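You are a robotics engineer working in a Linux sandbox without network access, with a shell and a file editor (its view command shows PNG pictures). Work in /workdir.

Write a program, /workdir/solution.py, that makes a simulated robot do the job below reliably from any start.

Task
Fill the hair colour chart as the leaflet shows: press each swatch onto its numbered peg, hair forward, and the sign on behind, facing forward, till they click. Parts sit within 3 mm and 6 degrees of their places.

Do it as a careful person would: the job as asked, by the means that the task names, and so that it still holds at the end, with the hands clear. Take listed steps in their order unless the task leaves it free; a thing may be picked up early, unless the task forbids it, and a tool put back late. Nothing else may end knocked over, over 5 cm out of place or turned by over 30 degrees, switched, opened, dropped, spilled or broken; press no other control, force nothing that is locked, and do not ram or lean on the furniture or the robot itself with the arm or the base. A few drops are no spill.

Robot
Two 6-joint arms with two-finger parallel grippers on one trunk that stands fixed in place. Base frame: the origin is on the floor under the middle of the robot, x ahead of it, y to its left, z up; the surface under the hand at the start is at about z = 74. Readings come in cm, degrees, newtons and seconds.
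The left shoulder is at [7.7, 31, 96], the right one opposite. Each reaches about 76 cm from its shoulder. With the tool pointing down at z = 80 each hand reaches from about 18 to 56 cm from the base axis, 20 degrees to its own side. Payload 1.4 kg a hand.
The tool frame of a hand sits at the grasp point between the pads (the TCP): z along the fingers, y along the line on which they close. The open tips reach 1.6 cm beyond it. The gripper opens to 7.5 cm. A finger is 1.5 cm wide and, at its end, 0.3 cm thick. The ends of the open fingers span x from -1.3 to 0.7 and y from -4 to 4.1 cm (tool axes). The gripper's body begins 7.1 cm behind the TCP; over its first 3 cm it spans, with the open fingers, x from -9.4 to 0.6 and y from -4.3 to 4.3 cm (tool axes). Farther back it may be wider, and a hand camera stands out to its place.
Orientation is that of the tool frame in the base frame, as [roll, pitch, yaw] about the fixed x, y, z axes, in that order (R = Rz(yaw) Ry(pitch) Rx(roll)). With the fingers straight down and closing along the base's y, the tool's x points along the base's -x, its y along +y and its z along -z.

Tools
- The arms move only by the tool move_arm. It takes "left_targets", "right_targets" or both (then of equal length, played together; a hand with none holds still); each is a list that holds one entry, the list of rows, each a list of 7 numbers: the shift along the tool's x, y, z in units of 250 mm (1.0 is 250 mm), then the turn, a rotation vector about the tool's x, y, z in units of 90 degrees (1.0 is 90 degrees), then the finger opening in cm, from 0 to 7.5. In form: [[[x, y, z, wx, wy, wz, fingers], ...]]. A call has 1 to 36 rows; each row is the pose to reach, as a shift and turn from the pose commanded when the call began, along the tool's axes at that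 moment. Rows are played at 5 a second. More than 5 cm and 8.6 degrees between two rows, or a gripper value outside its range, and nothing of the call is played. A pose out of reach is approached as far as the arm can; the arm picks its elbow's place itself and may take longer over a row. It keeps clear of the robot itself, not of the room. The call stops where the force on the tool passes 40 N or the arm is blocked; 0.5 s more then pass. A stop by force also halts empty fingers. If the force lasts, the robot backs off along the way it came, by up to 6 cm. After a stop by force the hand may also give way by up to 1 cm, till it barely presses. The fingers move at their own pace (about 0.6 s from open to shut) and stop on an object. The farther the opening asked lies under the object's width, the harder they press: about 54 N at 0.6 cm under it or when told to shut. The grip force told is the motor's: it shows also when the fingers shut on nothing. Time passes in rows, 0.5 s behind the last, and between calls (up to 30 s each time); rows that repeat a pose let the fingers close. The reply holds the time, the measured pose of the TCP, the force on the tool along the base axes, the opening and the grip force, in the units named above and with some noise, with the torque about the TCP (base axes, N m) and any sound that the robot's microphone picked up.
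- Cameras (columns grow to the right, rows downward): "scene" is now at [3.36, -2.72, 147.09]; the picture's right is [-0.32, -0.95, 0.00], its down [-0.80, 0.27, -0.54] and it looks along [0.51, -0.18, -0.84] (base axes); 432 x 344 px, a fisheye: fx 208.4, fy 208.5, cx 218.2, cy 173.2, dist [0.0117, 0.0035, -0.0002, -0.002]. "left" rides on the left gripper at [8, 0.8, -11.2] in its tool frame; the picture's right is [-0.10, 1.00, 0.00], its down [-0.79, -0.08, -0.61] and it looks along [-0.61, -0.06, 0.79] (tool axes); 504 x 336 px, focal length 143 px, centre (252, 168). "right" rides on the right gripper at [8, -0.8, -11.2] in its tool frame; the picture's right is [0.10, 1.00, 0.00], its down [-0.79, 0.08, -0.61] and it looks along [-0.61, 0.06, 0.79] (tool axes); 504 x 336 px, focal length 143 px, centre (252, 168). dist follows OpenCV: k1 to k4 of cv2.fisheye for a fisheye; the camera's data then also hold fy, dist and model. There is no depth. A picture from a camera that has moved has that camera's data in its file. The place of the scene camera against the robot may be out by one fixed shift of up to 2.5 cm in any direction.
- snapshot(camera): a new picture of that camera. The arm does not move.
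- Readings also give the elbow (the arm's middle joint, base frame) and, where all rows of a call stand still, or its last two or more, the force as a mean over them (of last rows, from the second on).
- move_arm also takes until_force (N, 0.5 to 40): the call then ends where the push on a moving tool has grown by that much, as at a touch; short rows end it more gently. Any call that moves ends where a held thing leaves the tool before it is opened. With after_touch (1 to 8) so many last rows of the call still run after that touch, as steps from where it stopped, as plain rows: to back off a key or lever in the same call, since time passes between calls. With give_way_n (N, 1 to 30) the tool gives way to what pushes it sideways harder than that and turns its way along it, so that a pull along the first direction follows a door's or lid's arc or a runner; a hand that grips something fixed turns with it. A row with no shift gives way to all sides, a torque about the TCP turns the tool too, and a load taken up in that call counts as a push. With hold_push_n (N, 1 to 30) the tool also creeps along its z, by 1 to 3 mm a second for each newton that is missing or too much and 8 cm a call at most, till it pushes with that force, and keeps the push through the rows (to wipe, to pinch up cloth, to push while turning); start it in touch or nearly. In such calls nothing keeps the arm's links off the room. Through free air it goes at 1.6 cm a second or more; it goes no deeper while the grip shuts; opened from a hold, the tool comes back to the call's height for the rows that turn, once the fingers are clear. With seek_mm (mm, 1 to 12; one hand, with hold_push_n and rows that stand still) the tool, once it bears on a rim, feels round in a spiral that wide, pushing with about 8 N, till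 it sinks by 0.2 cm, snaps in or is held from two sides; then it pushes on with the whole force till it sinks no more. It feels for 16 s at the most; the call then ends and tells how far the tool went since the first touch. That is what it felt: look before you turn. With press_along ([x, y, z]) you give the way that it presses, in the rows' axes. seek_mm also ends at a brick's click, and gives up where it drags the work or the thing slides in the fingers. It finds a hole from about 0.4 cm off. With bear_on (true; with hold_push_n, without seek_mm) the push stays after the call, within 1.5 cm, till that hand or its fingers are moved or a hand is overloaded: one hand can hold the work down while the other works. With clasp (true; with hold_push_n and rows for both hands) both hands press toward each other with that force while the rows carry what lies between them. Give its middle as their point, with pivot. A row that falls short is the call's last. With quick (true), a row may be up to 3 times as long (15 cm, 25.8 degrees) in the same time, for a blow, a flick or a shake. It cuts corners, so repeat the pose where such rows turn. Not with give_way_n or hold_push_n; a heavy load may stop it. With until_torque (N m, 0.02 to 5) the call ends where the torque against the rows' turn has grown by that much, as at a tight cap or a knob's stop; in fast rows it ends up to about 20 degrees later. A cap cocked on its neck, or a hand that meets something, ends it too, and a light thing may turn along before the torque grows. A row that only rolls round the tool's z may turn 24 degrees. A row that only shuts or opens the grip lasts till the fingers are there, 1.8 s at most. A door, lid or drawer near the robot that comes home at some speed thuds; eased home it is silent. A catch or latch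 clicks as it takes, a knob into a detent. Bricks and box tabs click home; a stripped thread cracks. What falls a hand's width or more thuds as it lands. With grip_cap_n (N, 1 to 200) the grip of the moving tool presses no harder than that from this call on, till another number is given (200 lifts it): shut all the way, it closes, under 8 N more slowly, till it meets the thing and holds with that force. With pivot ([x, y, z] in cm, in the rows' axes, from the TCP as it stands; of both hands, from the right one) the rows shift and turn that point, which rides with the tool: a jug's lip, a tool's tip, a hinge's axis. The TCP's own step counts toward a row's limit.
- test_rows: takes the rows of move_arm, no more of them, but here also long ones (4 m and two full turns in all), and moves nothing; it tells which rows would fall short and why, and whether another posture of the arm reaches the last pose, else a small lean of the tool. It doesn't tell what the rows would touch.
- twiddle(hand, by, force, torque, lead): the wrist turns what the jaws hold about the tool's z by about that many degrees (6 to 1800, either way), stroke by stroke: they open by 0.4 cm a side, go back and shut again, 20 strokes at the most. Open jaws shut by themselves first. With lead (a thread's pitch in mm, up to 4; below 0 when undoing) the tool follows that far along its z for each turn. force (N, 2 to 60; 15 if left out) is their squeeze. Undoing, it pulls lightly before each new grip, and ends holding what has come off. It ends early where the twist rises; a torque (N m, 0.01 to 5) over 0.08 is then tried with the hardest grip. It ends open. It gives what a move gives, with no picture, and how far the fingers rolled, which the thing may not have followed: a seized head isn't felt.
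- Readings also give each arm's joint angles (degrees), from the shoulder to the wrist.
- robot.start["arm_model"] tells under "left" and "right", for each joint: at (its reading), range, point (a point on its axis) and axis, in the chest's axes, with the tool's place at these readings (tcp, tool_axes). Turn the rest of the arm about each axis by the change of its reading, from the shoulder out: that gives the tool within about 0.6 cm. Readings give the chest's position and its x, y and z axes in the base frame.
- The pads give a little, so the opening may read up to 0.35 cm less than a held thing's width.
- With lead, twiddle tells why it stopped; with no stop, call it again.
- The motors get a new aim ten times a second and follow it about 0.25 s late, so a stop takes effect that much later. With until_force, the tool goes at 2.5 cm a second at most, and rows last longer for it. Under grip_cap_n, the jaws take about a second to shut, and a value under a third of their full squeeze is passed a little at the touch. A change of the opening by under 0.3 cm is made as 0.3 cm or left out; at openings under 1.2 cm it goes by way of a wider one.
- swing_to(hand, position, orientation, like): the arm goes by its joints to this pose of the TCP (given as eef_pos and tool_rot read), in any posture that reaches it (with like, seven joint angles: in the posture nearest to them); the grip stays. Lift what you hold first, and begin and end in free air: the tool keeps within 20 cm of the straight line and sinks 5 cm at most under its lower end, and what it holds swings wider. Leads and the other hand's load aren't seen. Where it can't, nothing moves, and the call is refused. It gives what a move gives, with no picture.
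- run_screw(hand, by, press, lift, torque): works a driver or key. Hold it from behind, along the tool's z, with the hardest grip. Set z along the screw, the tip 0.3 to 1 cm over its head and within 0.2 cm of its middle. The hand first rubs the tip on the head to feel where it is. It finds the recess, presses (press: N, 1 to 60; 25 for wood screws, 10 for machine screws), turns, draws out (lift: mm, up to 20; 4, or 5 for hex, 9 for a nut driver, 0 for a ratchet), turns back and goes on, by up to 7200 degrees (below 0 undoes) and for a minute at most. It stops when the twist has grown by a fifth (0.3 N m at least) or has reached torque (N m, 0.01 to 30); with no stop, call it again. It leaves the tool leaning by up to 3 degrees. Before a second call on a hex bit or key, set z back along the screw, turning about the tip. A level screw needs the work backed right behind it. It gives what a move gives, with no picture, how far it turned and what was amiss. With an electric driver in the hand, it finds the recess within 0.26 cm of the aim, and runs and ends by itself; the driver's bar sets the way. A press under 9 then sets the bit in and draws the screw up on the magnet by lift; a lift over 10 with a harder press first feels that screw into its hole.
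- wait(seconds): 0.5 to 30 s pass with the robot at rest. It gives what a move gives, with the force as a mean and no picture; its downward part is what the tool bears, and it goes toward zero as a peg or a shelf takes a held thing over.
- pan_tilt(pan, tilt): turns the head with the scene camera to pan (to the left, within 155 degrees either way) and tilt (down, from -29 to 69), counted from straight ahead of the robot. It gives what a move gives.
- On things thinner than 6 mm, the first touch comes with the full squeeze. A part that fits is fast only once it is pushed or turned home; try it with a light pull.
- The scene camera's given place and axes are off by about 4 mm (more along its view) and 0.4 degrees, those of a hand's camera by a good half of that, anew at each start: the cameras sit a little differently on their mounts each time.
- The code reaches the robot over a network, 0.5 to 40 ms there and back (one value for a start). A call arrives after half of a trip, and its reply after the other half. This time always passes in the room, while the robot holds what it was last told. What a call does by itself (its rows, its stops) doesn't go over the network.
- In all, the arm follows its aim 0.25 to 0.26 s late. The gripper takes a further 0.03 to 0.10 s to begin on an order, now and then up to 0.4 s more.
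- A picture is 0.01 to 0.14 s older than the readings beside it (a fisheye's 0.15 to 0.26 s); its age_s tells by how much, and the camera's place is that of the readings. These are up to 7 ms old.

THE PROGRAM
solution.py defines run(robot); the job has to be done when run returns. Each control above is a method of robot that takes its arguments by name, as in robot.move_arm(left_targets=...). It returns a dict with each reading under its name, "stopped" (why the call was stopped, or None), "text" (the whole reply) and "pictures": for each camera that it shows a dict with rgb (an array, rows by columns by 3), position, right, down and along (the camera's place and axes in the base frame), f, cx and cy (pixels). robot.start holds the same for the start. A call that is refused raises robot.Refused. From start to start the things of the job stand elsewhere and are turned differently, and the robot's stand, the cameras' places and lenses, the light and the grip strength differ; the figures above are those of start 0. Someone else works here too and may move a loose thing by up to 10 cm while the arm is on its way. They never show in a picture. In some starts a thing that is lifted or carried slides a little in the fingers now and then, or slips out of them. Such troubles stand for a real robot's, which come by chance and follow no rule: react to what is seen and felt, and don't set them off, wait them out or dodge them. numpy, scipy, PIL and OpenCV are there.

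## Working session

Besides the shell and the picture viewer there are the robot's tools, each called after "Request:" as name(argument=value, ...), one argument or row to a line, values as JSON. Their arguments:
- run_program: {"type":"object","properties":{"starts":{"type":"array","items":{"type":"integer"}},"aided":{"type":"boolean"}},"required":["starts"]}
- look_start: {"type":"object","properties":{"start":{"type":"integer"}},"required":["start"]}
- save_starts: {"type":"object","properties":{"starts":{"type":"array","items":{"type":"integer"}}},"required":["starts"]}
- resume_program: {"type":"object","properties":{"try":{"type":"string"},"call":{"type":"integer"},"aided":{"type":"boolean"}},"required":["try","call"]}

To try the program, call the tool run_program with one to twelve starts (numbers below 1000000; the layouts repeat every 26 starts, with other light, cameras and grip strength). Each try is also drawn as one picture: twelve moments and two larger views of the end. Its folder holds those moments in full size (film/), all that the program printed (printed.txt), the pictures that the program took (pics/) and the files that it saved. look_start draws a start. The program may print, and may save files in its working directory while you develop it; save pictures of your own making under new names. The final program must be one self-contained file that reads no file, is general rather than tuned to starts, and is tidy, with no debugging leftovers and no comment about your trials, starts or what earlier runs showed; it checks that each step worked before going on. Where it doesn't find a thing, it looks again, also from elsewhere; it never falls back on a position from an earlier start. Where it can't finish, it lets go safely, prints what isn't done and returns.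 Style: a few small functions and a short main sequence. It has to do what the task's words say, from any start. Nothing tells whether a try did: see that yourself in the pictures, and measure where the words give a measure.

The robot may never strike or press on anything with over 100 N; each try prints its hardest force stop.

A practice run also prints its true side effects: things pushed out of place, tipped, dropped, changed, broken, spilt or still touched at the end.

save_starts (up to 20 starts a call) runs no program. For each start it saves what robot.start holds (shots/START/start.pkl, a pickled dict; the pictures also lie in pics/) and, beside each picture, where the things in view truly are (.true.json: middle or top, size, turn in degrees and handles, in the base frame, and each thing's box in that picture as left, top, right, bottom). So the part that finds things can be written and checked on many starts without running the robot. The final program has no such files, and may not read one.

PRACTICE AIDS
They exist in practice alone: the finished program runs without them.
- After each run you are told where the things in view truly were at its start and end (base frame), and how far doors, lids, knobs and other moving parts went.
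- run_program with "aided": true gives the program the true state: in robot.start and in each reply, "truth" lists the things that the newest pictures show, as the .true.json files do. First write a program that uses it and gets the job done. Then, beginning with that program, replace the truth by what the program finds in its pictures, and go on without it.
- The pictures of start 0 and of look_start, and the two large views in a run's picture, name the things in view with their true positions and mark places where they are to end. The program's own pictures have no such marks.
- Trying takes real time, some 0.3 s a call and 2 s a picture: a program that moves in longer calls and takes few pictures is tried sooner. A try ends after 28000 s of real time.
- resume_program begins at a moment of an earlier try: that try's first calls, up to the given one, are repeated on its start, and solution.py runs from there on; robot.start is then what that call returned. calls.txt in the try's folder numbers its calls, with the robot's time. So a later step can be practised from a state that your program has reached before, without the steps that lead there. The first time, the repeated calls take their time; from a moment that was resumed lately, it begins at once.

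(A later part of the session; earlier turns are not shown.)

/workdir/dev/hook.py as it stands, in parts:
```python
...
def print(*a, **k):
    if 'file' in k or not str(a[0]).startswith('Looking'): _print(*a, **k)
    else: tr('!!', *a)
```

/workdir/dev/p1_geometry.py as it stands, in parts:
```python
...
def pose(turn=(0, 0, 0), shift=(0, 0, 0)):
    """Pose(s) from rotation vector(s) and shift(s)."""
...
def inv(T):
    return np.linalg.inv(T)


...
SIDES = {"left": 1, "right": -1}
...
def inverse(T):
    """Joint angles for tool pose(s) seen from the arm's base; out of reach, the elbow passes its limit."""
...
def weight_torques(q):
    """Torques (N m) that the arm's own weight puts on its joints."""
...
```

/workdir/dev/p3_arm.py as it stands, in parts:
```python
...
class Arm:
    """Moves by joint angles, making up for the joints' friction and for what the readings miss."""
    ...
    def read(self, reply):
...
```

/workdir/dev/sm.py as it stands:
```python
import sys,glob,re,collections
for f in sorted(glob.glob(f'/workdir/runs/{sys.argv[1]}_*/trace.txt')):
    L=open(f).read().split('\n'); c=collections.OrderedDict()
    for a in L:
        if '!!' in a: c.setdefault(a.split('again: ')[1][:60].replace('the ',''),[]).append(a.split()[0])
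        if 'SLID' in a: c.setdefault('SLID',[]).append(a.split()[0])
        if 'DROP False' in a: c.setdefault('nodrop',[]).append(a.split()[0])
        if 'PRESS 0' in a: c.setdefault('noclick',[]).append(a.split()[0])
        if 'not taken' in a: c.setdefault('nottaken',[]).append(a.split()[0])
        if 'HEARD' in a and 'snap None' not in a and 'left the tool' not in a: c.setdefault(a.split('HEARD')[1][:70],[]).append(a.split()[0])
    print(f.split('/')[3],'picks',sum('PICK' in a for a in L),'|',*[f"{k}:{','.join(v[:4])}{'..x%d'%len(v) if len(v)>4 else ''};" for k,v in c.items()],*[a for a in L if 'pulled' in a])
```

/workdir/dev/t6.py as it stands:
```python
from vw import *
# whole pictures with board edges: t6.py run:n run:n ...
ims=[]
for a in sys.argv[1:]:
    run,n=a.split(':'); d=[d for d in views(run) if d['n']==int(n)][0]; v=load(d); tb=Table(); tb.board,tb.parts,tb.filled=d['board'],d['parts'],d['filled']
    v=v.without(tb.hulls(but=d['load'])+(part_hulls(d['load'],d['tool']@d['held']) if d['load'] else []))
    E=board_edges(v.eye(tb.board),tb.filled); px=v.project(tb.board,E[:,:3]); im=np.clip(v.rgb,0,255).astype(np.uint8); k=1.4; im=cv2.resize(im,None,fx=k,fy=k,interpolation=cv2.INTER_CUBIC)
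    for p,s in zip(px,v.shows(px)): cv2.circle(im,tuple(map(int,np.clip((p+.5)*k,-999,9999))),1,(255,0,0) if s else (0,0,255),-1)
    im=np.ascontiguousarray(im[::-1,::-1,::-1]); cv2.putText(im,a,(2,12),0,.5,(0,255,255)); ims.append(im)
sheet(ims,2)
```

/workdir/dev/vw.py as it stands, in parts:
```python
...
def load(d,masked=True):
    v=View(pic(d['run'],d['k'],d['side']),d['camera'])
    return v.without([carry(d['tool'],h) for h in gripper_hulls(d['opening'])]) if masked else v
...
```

Request:
run_program(
  starts=[2,0,5,1,3,4],
  aided=true,
)

```text
start 2: the program ran to its end; ended at 1287 s after 858 calls; force stops 0; side effects: none; picture: runs/019_start2/film.png
truly, at the start (base frame, cm): colour chart board middle [50.9, -0.9, 75.1], turned -90.0 degrees; rose pink hair swatch middle [39.4, 21.1, 74.9], turned -21.0 degrees; copper hair swatch middle [44.8, 28.4, 74.9], turned -92.0 degrees; teal hair swatch middle [41.6, 36.6, 74.9], turned -91.0 degrees; platinum hair swatch middle [52.6, 20.5, 74.9], turned 82.0 degrees; cherry red hair swatch middle [58.9, 26.4, 74.9], turned 92.0 degrees; black hair swatch middle [59.3, 37.2, 74.9], turned -68.0 degrees; moss green hair swatch middle [39.1, -21.0, 74.9], turned -101.0 degrees; golden hair swatch middle [41.2, -27.1, 74.9], turned -99.0 degrees; violet hair swatch middle [47.1, -38.9, 74.9], turned -64.0 degrees; chestnut hair swatch middle [59.9, -20.0, 74.9], turned -83.0 degrees; ink blue hair swatch middle [63.0, -28.3, 74.9], turned -107.0 degrees; slate grey hair swatch middle [52.2, -28.2, 74.9], turned -70.0 degrees; hair colour sign middle [79.1, -22.3, 77.4], turned -76.0 degrees
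truly, at the end (base frame, cm): colour chart board middle [46.8, 0.8, 75.1], turned -89.0 degrees; rose pink hair swatch middle [40.3, 8.0, 76.3], turned -88.0 degrees; copper hair swatch middle [49.8, 3.2, 76.3], turned -89.0 degrees; teal hair swatch middle [40.5, -6.7, 76.3], turned -89.0 degrees; platinum hair swatch middle [49.9, -6.6, 76.3], turned -89.0 degrees; cherry red hair swatch middle [40.3, 13.0, 76.3], turned -91.0 degrees; black hair swatch middle [49.7, 13.1, 76.3], turned -90.0 degrees; moss green hair swatch middle [40.5, -11.5, 76.3], turned -90.0 degrees; golden hair swatch middle [49.8, -1.6, 76.3], turned -91.0 degrees; violet hair swatch middle [40.4, 3.1, 76.3], turned -89.0 degrees; chestnut hair swatch middle [49.7, 8.1, 76.3], turned -89.0 degrees; ink blue hair swatch middle [40.4, -1.7, 76.3], turned -91.0 degrees; slate grey hair swatch middle [49.9, -11.5, 76.3], turned -89.0 degrees; hair colour sign middle [29.6, -12.5, 77.4], turned -90.0 degrees
Not done: sign

start 0: the program ran to its end; ended at 1241 s after 818 calls; force stops 0; side effects: none; picture: runs/019_start0/film.png
truly, at the start (base frame, cm): colour chart board middle [49.4, -6.2, 75.1], turned 15.0 degrees; rose pink hair swatch middle [45.7, 15.9, 74.9], turned -103.0 degrees; copper hair swatch middle [50.9, 22.2, 74.9], turned -86.0 degrees; teal hair swatch middle [47.9, 31.5, 74.9], turned -97.0 degrees; platinum hair swatch middle [58.0, 14.1, 74.9], turned -108.0 degrees; cherry red hair swatch middle [67.3, 17.4, 74.9], turned -98.0 degrees; black hair swatch middle [57.7, 34.0, 74.9], turned 21.0 degrees; moss green hair swatch middle [42.1, -26.5, 74.9], turned -58.0 degrees; golden hair swatch middle [52.0, -30.0, 74.9], turned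 -102.0 degrees; violet hair swatch middle [44.7, -38.5, 74.9], turned -165.0 degrees; chestnut hair swatch middle [66.0, -26.3, 74.9], turned -56.0 degrees; ink blue hair swatch middle [61.4, -34.0, 74.9], turned -101.0 degrees; slate grey hair swatch middle [52.9, -39.9, 74.9], turned -13.0 degrees; hair colour sign middle [74.6, -33.9, 77.4], turned -99.0 degrees
truly, at the end (base frame, cm): colour chart board middle [42.6, -9.3, 75.1], turned 11.0 degrees; rose pink hair swatch middle [36.6, -17.0, 76.3], turned 10.0 degrees; copper hair swatch middle [39.6, -6.9, 76.3], turned 9.0 degrees; teal hair swatch middle [51.1, -14.2, 76.3], turned 11.0 degrees; platinum hair swatch middle [49.3, -5.0, 76.3], turned 10.0 degrees; cherry red hair swatch middle [31.8, -18.0, 76.3], turned 10.0 degrees; black hair swatch middle [30.0, -8.7, 76.3], turned 10.0 degrees; moss green hair swatch middle [55.9, -13.3, 76.3], turned 12.0 degrees; golden hair swatch middle [44.5, -5.9, 76.3], turned 11.0 degrees; violet hair swatch middle [41.4, -16.1, 76.3], turned 10.0 degrees; chestnut hair swatch middle [34.8, -7.8, 76.3], turned 10.0 degrees; ink blue hair swatch middle [46.3, -15.2, 76.3], turned 12.0 degrees; slate grey hair swatch middle [54.1, -4.1, 76.3], turned 11.0 degrees; hair colour sign middle [40.8, 0.4, 78.8], turned 11.0 degrees
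The chart is complete.

start 5: the program ran to its end; ended at 1099 s after 722 calls; force stops 0; side effects: none; picture: runs/019_start5/film.png
truly, at the start (base frame, cm): colour chart board middle [41.0, 1.8, 75.1], turned 173.0 degrees; rose pink hair swatch middle [42.8, 22.6, 74.9], turned -103.0 degrees; copper hair swatch middle [47.3, 28.7, 74.9], turned -86.0 degrees; teal hair swatch middle [34.2, 34.8, 74.9], turned -104.0 degrees; platinum hair swatch middle [54.8, 19.1, 74.9], turned -87.0 degrees; cherry red hair swatch middle [58.6, 26.4, 74.9], turned -73.0 degrees; black hair swatch middle [55.1, 35.7, 74.9], turned -125.0 degrees; moss green hair swatch middle [38.7, -18.1, 74.9], turned -111.0 degrees; golden hair swatch middle [38.6, -25.3, 74.9], turned 93.0 degrees; violet hair swatch middle [41.0, -31.9, 74.9], turned -99.0 degrees; chestnut hair swatch middle [54.4, -17.9, 74.9], turned -91.0 degrees; ink blue hair swatch middle [51.2, -26.0, 74.9], turned -73.0 degrees; slate grey hair swatch middle [51.4, -34.3, 74.9], turned -119.0 degrees; hair colour sign middle [73.5, -18.6, 77.4], turned -103.0 degrees
truly, at the end (base frame, cm): colour chart board middle [41.0, 1.8, 75.1], turned 173.0 degrees; rose pink hair swatch middle [49.0, 7.2, 76.3], turned 173.0 degrees; copper hair swatch middle [43.0, -1.5, 76.3], turned 173.0 degrees; teal hair swatch middle [34.4, 9.1, 76.3], turned 174.0 degrees; platinum hair swatch middle [33.2, -0.3, 76.3], turned 174.0 degrees; cherry red hair swatch middle [53.9, 6.6, 76.3], turned 172.0 degrees; black hair swatch middle [52.8, -2.7, 76.3], turned 172.0 degrees; moss green hair swatch middle [29.5, 9.7, 76.3], turned 174.0 degrees; golden hair swatch middle [38.2, -0.9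, 76.3], turned 173.0 degrees; violet hair swatch middle [44.1, 7.9, 76.3], turned 174.0 degrees; chestnut hair swatch middle [47.8, -2.1, 76.3], turned 174.0 degrees; ink blue hair swatch middle [39.3, 8.5, 76.3], turned 174.0 degrees; slate grey hair swatch middle [28.4, 0.3, 76.3], turned 174.0 degrees; hair colour sign middle [39.7, -8.0, 78.8], turned 173.0 degrees
The chart is complete.

start 1: the program ran to its end; ended at 1211 s after 849 calls; force stops 1, the hardest at 48 N; side effects: none; picture: runs/019_start1/film.png
truly, at the start (base frame, cm): colour chart board middle [53.0, -5.5, 75.1], turned -87.0 degrees; rose pink hair swatch middle [43.7, 17.1, 74.9], turned -77.0 degrees; copper hair swatch middle [47.5, 22.6, 74.9], turned -89.0 degrees; teal hair swatch middle [37.9, 27.6, 74.9], turned -78.0 degrees; platinum hair swatch middle [54.7, 14.3, 74.9], turned -93.0 degrees; cherry red hair swatch middle [66.4, 17.9, 74.9], turned -67.0 degrees; black hair swatch middle [58.2, 26.1, 74.9], turned -3.0 degrees; moss green hair swatch middle [46.5, -26.1, 74.9], turned -97.0 degrees; golden hair swatch middle [36.5, -25.7, 74.9], turned -101.0 degrees; violet hair swatch middle [35.9, -34.6, 74.9], turned 177.0 degrees; chestnut hair swatch middle [58.5, -26.3, 74.9], turned -89.0 degrees; ink blue hair swatch middle [53.9, -33.8, 74.9], turned -61.0 degrees; slate grey hair swatch middle [53.7, -44.6, 74.9], turned -64.0 degrees; hair colour sign middle [67.5, -32.0, 77.4], turned -107.0 degrees
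truly, at the end (base frame, cm): colour chart board middle [52.4, -6.3, 75.1], turned -88.0 degrees; rose pink hair swatch middle [45.7, 0.7, 76.3], turned -87.0 degrees; copper hair swatch middle [55.3, -3.9, 76.3], turned -86.0 degrees; teal hair swatch middle [46.2, -14.0, 76.3], turned -87.0 degrees; platinum hair swatch middle [55.6, -13.6, 76.3], turned -89.0 degrees; cherry red hair swatch middle [45.5, 5.6, 76.3], turned -87.0 degrees; black hair swatch middle [54.9, 6.0, 76.3], turned -89.0 degrees; moss green hair swatch middle [46.4, -18.8, 76.3], turned -89.0 degrees; golden hair swatch middle [55.5, -8.7, 76.3], turned -89.0 degrees; violet hair swatch middle [45.9, -4.1, 76.3], turned -89.0 degrees; chestnut hair swatch middle [55.1, 1.1, 76.3], turned -88.0 degrees; ink blue hair swatch middle [46.1, -9.1, 76.3], turned -87.0 degrees; slate grey hair swatch middle [55.8, -18.5, 76.3], turned -88.0 degrees; hair colour sign middle [30.1, -11.2, 77.4], turned 90.0 degrees
Not done: sign

start 3: the program ran to its end; ended at 1470 s after 908 calls; force stops 1, the hardest at 40 N; side effects: none; picture: runs/019_start3/film.png
truly, at the start (base frame, cm): colour chart board middle [49.2, -1.1, 75.1], turned -9.0 degrees; rose pink hair swatch middle [44.7, 21.1, 74.9], turned -112.0 degrees; copper hair swatch middle [33.4, 20.4, 74.9], turned -116.0 degrees; teal hair swatch middle [41.0, 29.2, 74.9], turned -45.0 degrees; platinum hair swatch middle [54.9, 17.3, 74.9], turned -76.0 degrees; cherry red hair swatch middle [66.1, 23.9, 74.9], turned -72.0 degrees; black hair swatch middle [66.0, 35.5, 74.9], turned -124.0 degrees; moss green hair swatch middle [45.8, -20.0, 74.9], turned -52.0 degrees; golden hair swatch middle [42.4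, -28.6, 74.9], turned -104.0 degrees; violet hair swatch middle [44.0, -35.4, 74.9], turned -76.0 degrees; chestnut hair swatch middle [62.4, -21.6, 74.9], turned -92.0 degrees; ink blue hair swatch middle [58.2, -29.0, 74.9], turned 79.0 degrees; slate grey hair swatch middle [58.5, -38.2, 74.9], turned 59.0 degrees; hair colour sign middle [71.7, -20.6, 77.4], turned -107.0 degrees
truly, at the end (base frame, cm): colour chart board middle [41.9, 2.4, 75.1], turned -6.0 degrees; rose pink hair swatch middle [33.9, -3.2, 76.3], turned -6.0 degrees; copper hair swatch middle [39.8, 5.6, 76.3], turned -6.0 degrees; teal hair swatch middle [48.5, -4.8, 76.3], turned -5.0 degrees; platinum hair swatch middle [49.5, 4.5, 76.3], turned -6.0 degrees; cherry red hair swatch middle [29.0, -2.6, 76.3], turned -7.0 degrees; black hair swatch middle [30.0, 6.7, 76.3], turned -7.0 degrees; moss green hair swatch middle [53.7, -17.6, 74.9], turned 0.0 degrees; golden hair swatch middle [44.6, 5.1, 76.3], turned -7.0 degrees; violet hair swatch middle [38.7, -3.7, 76.3], turned -7.0 degrees; chestnut hair swatch middle [34.9, 6.2, 76.3], turned -7.0 degrees; ink blue hair swatch middle [43.6, -4.3, 76.3], turned -6.0 degrees; slate grey hair swatch middle [54.4, 4.0, 76.3], turned -7.0 degrees; hair colour sign middle [71.7, -20.6, 77.4], turned -107.0 degrees
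Not done: moss green, sign

start 4: the program ran to its end; ended at 1111 s after 723 calls; force stops 0; side effects: none; picture: runs/019_start4/film.png
truly, at the start (base frame, cm): colour chart board middle [38.7, -0.3, 75.1], turned 83.0 degrees; rose pink hair swatch middle [43.0, 21.4, 74.9], turned -89.0 degrees; copper hair swatch middle [39.6, 27.1, 74.9], turned -87.0 degrees; teal hair swatch middle [39.9, 37.4, 74.9], turned -90.0 degrees; platinum hair swatch middle [57.5, 21.0, 74.9], turned -108.0 degrees; cherry red hair swatch middle [53.6, 29.9, 74.9], turned -91.0 degrees; black hair swatch middle [61.7, 36.1, 74.9], turned -74.0 degrees; moss green hair swatch middle [46.0, -20.5, 74.9], turned -86.0 degrees; golden hair swatch middle [43.7, -29.5, 74.9], turned -99.0 degrees; violet hair swatch middle [39.1, -36.0, 74.9], turned -82.0 degrees; chestnut hair swatch middle [57.3, -8.2, 74.9], turned -86.0 degrees; ink blue hair swatch middle [57.9, -19.8, 74.9], turned -60.0 degrees; slate grey hair swatch middle [58.7, -27.3, 74.9], turned -90.0 degrees; hair colour sign middle [66.5, -27.6, 77.4], turned -91.0 degrees
truly, at the end (base frame, cm): colour chart board middle [38.7, -0.3, 75.1], turned 83.0 degrees; rose pink hair swatch middle [44.2, -8.3, 76.3], turned 83.0 degrees; copper hair swatch middle [35.4, -2.4, 76.3], turned 82.0 degrees; teal hair swatch middle [45.9, 6.2, 76.3], turned 82.0 degrees; platinum hair swatch middle [36.6, 7.4, 76.3], turned 82.0 degrees; cherry red hair swatch middle [43.6, -13.2, 76.3], turned 82.0 degrees; black hair swatch middle [34.3, -12.1, 76.3], turned 82.0 degrees; moss green hair swatch middle [46.5, 11.1, 76.3], turned 83.0 degrees; golden hair swatch middle [36.0, 2.6, 76.3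], turned 84.0 degrees; violet hair swatch middle [44.8, -3.4, 76.3], turned 84.0 degrees; chestnut hair swatch middle [34.9, -7.1, 76.3], turned 84.0 degrees; ink blue hair swatch middle [45.4, 1.5, 76.3], turned 84.0 degrees; slate grey hair swatch middle [37.2, 12.3, 76.3], turned 85.0 degrees; hair colour sign middle [28.9, 0.9, 78.8], turned 83.0 degrees
The chart is complete.
```

```bash
cd /workdir/dev; python3 sm.py 019; awk '/PICK sign/{f=1} f' ../runs/019_start1/trace.txt | grep -v -E 'load|part|survey' | cut -c1-130 | head -40
```

```text
019_start0 picks 20 | nodrop:642,654,663,671;  None stopped in row 2 (right hand): the arm was blocked; the commande:731; board is not where it was:736,762,789,816;  None stopped in row 2 (right hand): the arm was blocked (hand on some:757,784,811; 109  pulled [-8.15 -3.66] 13
019_start1 picks 20 | nodrop:536,547,553,565..x5; SLID:598,630,674,706..x5; board is not where it was:764,796,823;  None stopped in row 2 (right hand): the force on the tool passed its :791;  None stopped in row 2 (right hand): the arm was blocked (hand on some:842; 112  pulled [-8.06 -1.34] -88 847  pulled [-7.58 -1.27] -88
019_start2 picks 18 | nodrop:266,722; board is not where it was:541,559,579,625..x14; SLID:579; left arm was stopped: stopped in row 3 (left hand): :603;  None stopped in row 2 (left hand): the arm was blocked (hand on somet:782,806,827,850; 107  pulled [-6.69  2.5 ] -89 787  pulled [-6.25  2.39] -89 811  pulled [-5.5   2.27] -89 832  pulled [-5.23  2.25] -89 855  pulled [-4.    1.92] -90
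019_start3 picks 21 | platinum has been moved:260; right arm was stopped: stopped in row 3 (right hand): th:334; nodrop:560,567; board is not where it was:631,641,651,661..x16; SLID:731,820;  None stopped in row 2 (left hand): the force on the tool passed its l:842;  None stopped in row 2 (left hand): the arm was blocked (hand on somet:860,881,901; 110  pulled [-7.94  3.72] -7 847  pulled [-7.52  3.62] -7 865  pulled [-7.52  3.67] -7 886  pulled [-7.49  3.74] -7 906  pulled [-7.36  3.68] -7
019_start4 picks 26 |
019_start5 picks 24 | SLID:565; right arm was stopped: stopped in row 3 (right hand): th:632; nodrop:661,672,679,686;
485 PICK sign right (2, 0, -20, 25, 0)
502  held 0.45 [ 0.    0.02  0.   -0.12  0.   -0.14]
502 STAGE sign [30. -6.] 90
508 PICK sign right (2, 0, -20, 0, 0)
520  held 0.45 [-0.   -0.14 -0.    0.13 -0.    0.01]
520 SEAT sign
524  place share 0.83/64 [-1.01 -2.71  0.2   4.84 -0.68  2.88] true[ 0.26 -0.6   3.    1.  ] tilt 2
533  place share 0.78/58 [ 0.07 -0.52 -1.36  0.77  0.    1.39] true[-4.13 -0.13  1.2   0.  ] tilt 0
536  DROP False calls 3 [ 0.16  0.88 -0.07 -0.18  0.15  0.87]
544  place share 0.87/48 [ 0.47 -0.53 -0.27  0.2   0.25  1.62] true[-4.73  0.08  1.4   1.  ] tilt 1
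547  DROP False calls 3 [ 0.66  1.25  0.05 -0.39  0.28  0.92]
550  place share 0.74/48 [-0.8  -0.71  0.93 -0.36 -0.22  1.25] true[-4.73 -0.22  1.4   1.  ] tilt 2
553  DROP False calls 3 [ 0.08  0.62  0.01 -0.17  0.03  0.56]
562  place share 0.71/62 [-0.49 -0.88  0.03  0.2  -0.33  1.2 ] true[-4.13 -0.33  1.4   1.  ] tilt 1
565  DROP False calls 3 [ 0.56  0.55  0.02 -0.23  0.24  0.5 ]
566 STAGE sign [30. -6.] 90
572 PICK sign right (2, 0, -20, 0, 0)
584  held 0.45 [ 0.   -0.16  0.    0.04  0.   -0.07]
584 SEAT sign
588  place share 1.00/71 [-0.5  -3.09  0.07 -4.34 -0.23  3.09] true[-4.53 -0.22  3.1   0.  ] tilt 1
598  place share 0.94/64 [-0.64 -1.49 -0.06  0.35 -0.06  0.74] true[ 0.37 -0.    0.9   0.  ] tilt 1
598 STAGE sign [30. -6.] 90
604 PICK sign right (2, 0, -20, 0, 0)
616  held 0.45 [ 0.   -0.07 -0.    0.08  0.   -0.02]
616 SEAT sign
620  place share 1.00/56 [-0.56 -2.96  0.01  0.21 -0.39  3.14] true[ 0.07 -0.3   3.1   0.  ] tilt 2
630  place share 0.81/74 [-0.88 -2.1  -0.02  0.41 -0.29  0.9 ] true[ 0.37 -0.3   1.    0.  ] tilt 0
630 STAGE sign [30. -6.] 90
636 PICK sign right (2, 0, -20, 0, 0)
648  held 0.45 [ 0.   -0.34  0.    0.18  0.    0.04]
648 SEAT sign
652  place share 0.83/63 [-1.19 -3.07  0.2   4.68 -0.6   2.88] true[ 0.16 -0.6   2.9   0.  ] tilt 2
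660  place share 0.90/47 [ 0.31 -1.29 -0.44  0.47  0.18  1.37] true[-4.02  0.17  1.5   0.  ] tilt 1
663  DROP False calls 3 [ 0.29  0.72 -0.02 -0.19  0.19  0.67]
674  place share 0.77/59 [-0.5  -2.   -0.01  0.38 -0.13  0.88] true[-4.13 -0.13  1.    1.  ] tilt 0
674 STAGE sign [30. -9.] 90
680 PICK sign right (2, 0, -20, 0, 0)
692  held 0.45 [ 0.   -0.2  -0.    0.06  0.    0.01]
692 SEAT sign
696  place share 1.00/71 [-0.31 -3.11  0.22 -4.32 -0.21  3.23] true[-4.53 -0.22  3.2   1.  ] tilt 1
```

```bash
cd /workdir/dev; cat > lg.py <<'EOF'
import pickle,sys,numpy as np
np.set_printoptions(precision=1, suppress=True, linewidth=190)
L=pickle.load(open(f'/workdir/runs/{sys.argv[1]}/log.pkl','rb'))
for i in range(int(sys.argv[2])-1,int(sys.argv[3])):
    n,kw,r=L[i]
    if n!='move_arm': print(i+1,n); continue
    k=list(kw)[0]; s=k.split('_')[0]; rows=np.array(kw[k][0]); f=lambda v:' '.join(f'{x:.1f}' for x in v)
    print(i+1,s[0],len(rows),f(rows[-1,:6]*[25,25,25,90,90,90]),'| q',f(np.delete(r[s+'_joint angles'],2)),'| p',f(r[s+'_eef_pos']),'| F',f(r[s+'_force']),r[s+'_width'],r.get('heard') or '',(r['stopped'] or '')[17:])
EOF
python3 lg.py 019_start1 617 630; python3 lg.py 019_start2 772 783 | cut -c1-260; grep -h 'SETBACK.*board is not' ../runs/019_start{2,3}/trace.txt | awk '{print $1,$4,$NF}' | tr '\n' ';'; python3 t6.py 019_start2:541 019_start3:631 019_start1:620 019_start0:736 && echo ok
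```

```text
617 r 36 6.0 -15.5 -2.2 -41.4 -6.8 138.5 | q 21.2 47.7 61.9 70.4 77.5 73.3 | p 45.5 -6.5 88.5 | F -6.8 -3.4 -1.0 0.45  
618 r 15 -8.8 5.3 2.2 -7.0 5.2 34.2 | q 12.6 58.6 53.0 64.1 71.7 100.7 | p 54.7 -9.6 84.7 | F -4.6 -0.8 -1.8 0.45  
619 r 1 -0.2 -0.4 0.3 0.6 -1.0 -0.3 | q 12.7 58.5 53.0 64.1 72.0 100.7 | p 54.7 -9.5 84.7 | F 4.6 1.5 -0.5 0.45  
620 snapshot
621 r 2 -1.2 0.0 2.4 0.2 2.8 0.0 | q 11.7 59.8 56.6 59.3 69.9 100.0 | p 54.7 -9.9 82.4 | F -3.5 0.0 0.6 0.45  
622 r 1 0.9 0.9 -1.9 -2.6 0.4 -1.0 | q 11.7 59.8 56.5 58.8 69.9 100.0 | p 55.0 -9.8 82.4 | F 3.2 1.1 -1.6 0.45  
623 swing_to
624 r 1 0.6 0.4 -1.5 -1.2 1.2 -0.6 | q 11.7 59.8 56.5 59.3 70.1 100.0 | p 54.8 -9.9 82.4 | F -1.1 -0.7 -2.6 0.45  
625 swing_to
626 r 1 0.7 0.9 -1.5 -2.3 1.6 -1.0 | q 11.7 59.8 56.5 59.0 69.9 100.0 | p 54.9 -9.9 82.4 | F -2.3 -0.2 -1.3 0.45  
627 swing_to
628 r 1 1.0 0.5 -1.4 -1.5 1.3 -1.1 | q 11.9 59.7 56.3 59.4 70.0 99.8 | p 54.8 -9.8 82.5 | F 2.9 0.3 -1.4 0.45  
629 r 1 -0.9 -0.7 1.3 1.7 -1.5 0.8 | q 11.7 59.8 56.3 59.5 70.3 99.8 | p 54.8 -10.0 82.4 | F 3.9 0.5 -1.6 0.45  
630 snapshot
772 l 4 4.9 -2.4 1.7 -0.6 0.1 -0.4 | q 49.5 29.3 113.7 30.0 85.8 -59.0 | p 30.7 4.9 78.7 | F 2.6 -3.2 -1.1 0.0  
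773 l 2 0.5 -0.8 2.8 1.4 0.6 -0.5 | q 49.6 32.3 114.8 26.3 85.7 -58.7 | p 30.5 5.0 76.7 | F -0.3 -0.5 1.2 0.0  
774 l 3 -1.3 5.5 -1.4 -7.7 -1.8 1.5 | q 48.6 34.2 110.6 28.6 85.7 -59.9 | p 32.0 4.3 76.9 | F -5.9 2.7 -0.7 0.0  
775 l 2 0.0 1.6 0.3 -0.0 0.0 0.0 | q 47.8 36.4 106.6 33.2 84.2 -60.3 | p 32.1 4.3 76.8 | F -8.6 3.4 1.9 0.0  
776 l 2 -0.2 1.4 -0.3 -2.9 -0.2 0.2 | q 47.7 36.6 106.3 33.6 84.3 -60.4 | p 32.2 4.4 76.9 | F -10.6 3.1 -0.1 0.0  
777 l 2 -0.1 0.8 -0.2 -1.7 -0.2 0.2 | q 47.7 36.5 106.3 33.5 84.4 -60.4 | p 32.3 4.4 76.9 | F -8.3 1.9 1.6 0.0  
778 l 2 -0.3 1.3 -0.3 -2.3 -0.5 0.2 | q 47.6 36.8 105.9 34.0 84.5 -60.4 | p 32.4 4.4 76.9 | F -9.8 2.1 0.7 0.0  
779 l 2 0.1 0.4 -0.0 -1.1 0.1 0.2 | q 47.6 36.8 105.9 33.9 84.5 -60.5 | p 32.4 4.4 76.9 | F -10.5 1.5 2.6 0.0  
780 l 2 -0.4 1.3 -0.3 -2.3 -0.5 0.1 | q 47.5 36.7 105.9 33.9 84.5 -60.5 | p 32.4 4.4 76.9 | F -12.8 2.6 1.5 0.0  
781 l 2 -0.4 1.4 -0.4 -2.5 -0.6 0.1 | q 47.4 36.7 105.8 33.9 84.6 -60.5 | p 32.6 4.4 77.0 | F -14.9 4.8 1.1 0.0  
782 l 2 -0.2 1.1 -0.2 -2.0 -0.3 0.1 | q 47.4 36.8 105.3 36.1 83.3 -60.0 | p 31.9 4.6 77.1 | F -1.0 0.4 -0.1 0.0  (left hand): the arm was blocked (hand on something outside); the commanded pose is now the measured one
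783 l 1 -0.0 0.0 0.0 -0.0 0.0 -0.0 | q 47.4 36.8 105.3 34.7 83.9 -60.1 | p 32.4 4.3 77.1 | F -1.4 -0.8 0.6 0.0  
541 see_place 0.59/85;559 see_place 0.52/66;579 see_place 0.58/77;625 see_place 0.60/88;635 see_place 0.59/75;645 see_place 0.54/68;655 see_place 0.57/83;669 see_place 0.60/77;679 see_place 0.58/75;689 see_place 0.56/70;699 see_place 0.52/65;732 see_place 0.57/78;742 see_place 0.54/70;761 see_place 0.59/80;631 see_place 0.45/65;641 see_place 0.45/63;651 see_place 0.41/57;661 see_place 0.39/56;671 see_place 0.47/67;681 see_place 0.42/59;691 see_place 0.42/61;701 see_place 0.45/64;711 see_place 0.41/58;721 see_place 0.49/71;731 see_place 0.46/66;760 see_place 0.45/65;770 see_place 0.42/59;780 see_place 0.37/53;790 see_place 0.39/55;800 see_place 0.43/59;Traceback (most recent call last):
  File "/workdir/dev/t6.py", line 6, in <module>
    v=v.without(tb.hulls(but=d['load'])+(part_hulls(d['load'],d['tool']@d['held']) if d['load'] else []))
                ~~~~~~~~^^^^^^^^^^^^^^^
  File "<string>", line 308, in hulls
TypeError: argument of type 'NoneType' is not iterable
```

```bash
cd /workdir/dev; sed -i "s/tb.hulls(but=d\['load'\])/tb.hulls([d['load'],*SWATCHES])/" t6.py; python3 t6.py 019_start2:541 019_start3:631 019_start1:620 019_start0:736 && echo ok
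```

```text
ok
```

View /tmp/a.png

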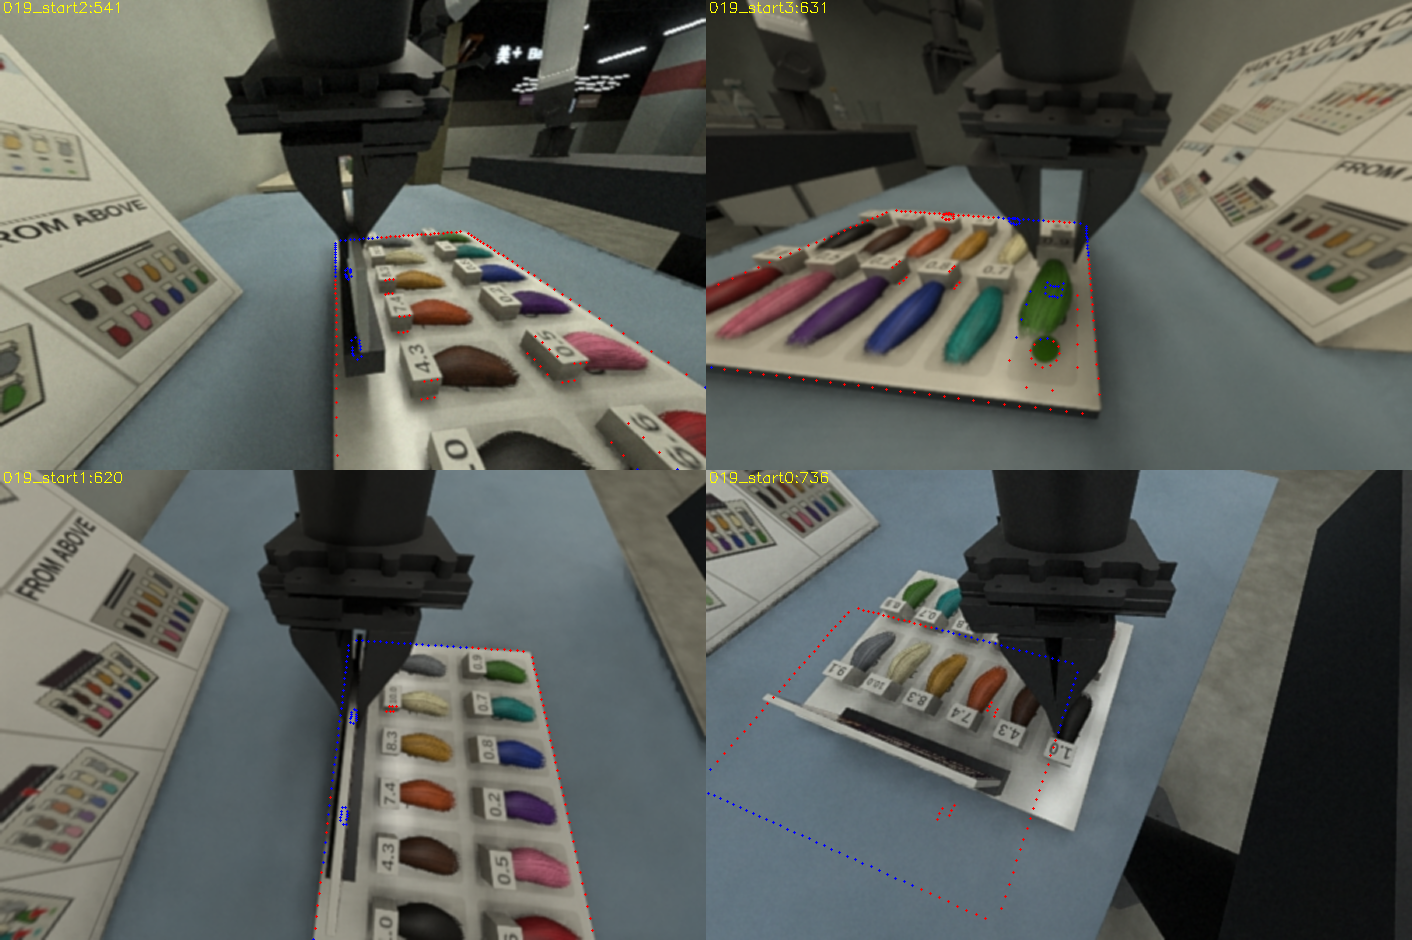

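```bash
cd /workdir/dev; cat > t9.py <<'EOF'
from vw import *
rows_=[]
for k,run in enumerate(sys.argv[1:]):
    L=pickle.load(open(f'../runs/{run}/log.pkl','rb'))
    for side in SIDES:
        class R: start=pickle.load(open('../shots/2/start.pkl','rb'))
        arm=Arm(R,side); aim=None
        for n,kw,r in L:
            if n=='swing_to' and kw['hand']==side: arm.read(r); aim=inv(arm.home)@pose(np.degrees(Rotation.from_euler('xyz',kw['orientation'],degrees=True).as_rotvec()),kw['position'])
            if n=='move_arm' and side+'_targets' in kw:
                q0=arm.q; arm.read(r); rows=np.array(kw[side+'_targets'][0])
                if aim is None: continue
                aim=aim@pose(rows[-1,3:6]*90,rows[-1,:3]*25)
                if r['stopped']: aim=None; continue
                lead=inverse(aim)-arm.q
                if len(rows)<=4 and r[side+'_eef_pos'][2]>78 and np.abs(lead).max()<2.5 and abs(r[side+'_force'][2])<4: rows_.append(np.r_[arm.q-q0,lead,weight_torques(arm.q),arm.q,2*k+(side=='right')])
A=np.array(rows_); print(len(A))
for j in(1,2,3):
    tq=A[:,12+j]; qs=np.percentile(tq,[0,25,50,75,100])
    for a,b in zip(qs,qs[1:]):
        m=(tq>=a)&(tq<=b); print('joint',j+1,f'torque {a:.1f}..{b:.1f}',*[f'{nm}: {np.median(A[m&s,6+j]):.2f}~{np.std(A[m&s,6+j]):.2f}({(m&s).sum()})' for nm,s in(('+small',(A[:,j]>.15)&(A[:,j]<1)),('+big',A[:,j]>1),('-small',(A[:,j]<-.15)&(A[:,j]>-1)),('-big',A[:,j]<-1)) if (m&s).sum()>2],'stuck max',np.percentile(A[m&(np.abs(A[:,j])<.1),6+j],[2,98]))
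for k in range(int(A[:,-1].max())+1):
    m=A[:,-1]==k; print(k,*[f"{np.median(A[m&(A[:,j]>.3),6+j]):.2f}/{np.median(A[m&(A[:,j]<-.3),6+j]):.2f}" for j in range(6)])
EOF
python3 t9.py 019_start{0,1,2,3,4,5} 2>&1 | grep -v -i warn
```

```text
1685
joint 2 torque 4.4..9.7 +small: 0.74~0.34(8) +big: 0.67~0.19(91) -small: -0.45~0.37(11) -big: -0.75~0.20(78) stuck max [-0.64  0.09]
joint 2 torque 9.7..11.7 +small: 0.83~0.38(14) +big: 0.75~0.19(90) -small: 0.34~0.61(11) -big: -0.94~0.19(89) stuck max [-1.13  0.26]
joint 2 torque 11.7..13.1 +small: 0.95~0.58(16) +big: 0.77~0.27(58) -small: 0.16~0.98(35) -big: -0.99~0.32(71) stuck max [-1.4   0.09]
joint 2 torque 13.1..15.0 +small: 0.90~0.63(39) +big: 0.90~0.30(64) -small: -0.99~0.75(28) -big: -1.01~0.49(80) stuck max [-1.44  1.2 ]
joint 3 torque 3.3..4.7 +small: 0.29~0.36(22) +big: 0.37~0.25(117) -small: -0.26~0.38(8) -big: -0.48~0.25(88) stuck max [-0.68  0.28]
joint 3 torque 4.7..5.2 +small: 0.03~0.44(36) +big: 0.41~0.35(60) -small: -0.26~0.48(24) -big: -0.58~0.35(76) stuck max [-0.9   0.27]
joint 3 torque 5.2..5.5 +small: -0.16~0.55(41) +big: 0.38~0.53(58) -small: -0.09~0.65(58) -big: -0.44~0.53(66) stuck max [-1.06  0.55]
joint 3 torque 5.5..6.6 +small: -0.18~0.58(40) +big: 0.30~0.52(77) -small: 0.16~0.59(45) -big: -0.85~0.61(94) stuck max [-0.79  0.18]
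joint 4 torque -0.6..0.0 +small: 0.17~0.26(28) +big: 0.48~0.33(80) -small: -0.01~0.43(32) -big: -0.39~0.34(84) stuck max [-0.2   0.26]
joint 4 torque 0.0..0.1 +small: -0.19~0.28(28) +big: 0.27~0.33(90) -small: -0.06~0.33(24) -big: -0.43~0.30(99) stuck max [-0.29  0.42]
joint 4 torque 0.1..0.5 +small: -0.19~0.30(45) +big: 0.47~0.36(83) -small: 0.16~0.33(29) -big: -0.53~0.36(64) stuck max [-0.54  0.61]
joint 4 torque 0.5..1.4 +small: -0.27~0.37(25) +big: 0.43~0.47(71) -small: -0.10~0.40(36) -big: -0.43~0.42(113) stuck max [-0.54  0.1 ]
0 0.32/-0.22 0.65/-0.93 0.29/-0.47 0.27/-0.29 0.32/-0.13 0.25/-0.29
1 0.34/-0.22 0.88/-1.05 0.11/-0.25 0.15/-0.24 0.14/-0.43 0.25/-0.28
2 0.20/-0.27 0.80/-0.80 0.41/-0.44 0.15/-0.58 0.52/-0.33 0.32/-0.15
3 0.31/-0.27 0.84/-1.05 0.33/-0.48 0.29/-0.37 0.14/-0.84 0.11/-0.33
4 0.26/-0.18 0.69/-0.86 0.40/-0.53 0.12/-0.47 0.36/-0.10 0.30/-0.30
5 0.25/-0.30 0.83/-0.81 0.42/-0.82 0.53/-0.38 0.38/-0.34 0.20/-0.19
6 0.22/-0.18 0.67/-0.84 0.48/-0.54 0.47/-0.47 0.36/-0.29 0.24/-0.17
7 0.20/-0.12 0.76/-0.83 0.51/-0.62 0.49/-0.46 0.42/-0.31 0.43/-0.33
8 0.25/-0.24 0.80/-0.74 0.32/-0.53 0.53/-0.43 0.38/-0.49 0.30/-0.21
9 0.29/-0.22 0.70/-0.97 0.48/-0.46 0.35/-0.47 0.34/-0.23 0.35/-0.26
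10 0.40/-0.17 0.75/-0.81 0.37/-0.54 0.49/-0.44 0.38/-0.28 0.67/-0.34
11 0.23/-0.16 0.75/-0.76 0.34/-0.58 0.41/-0.41 0.25/-0.41 0.38/-0.39
```

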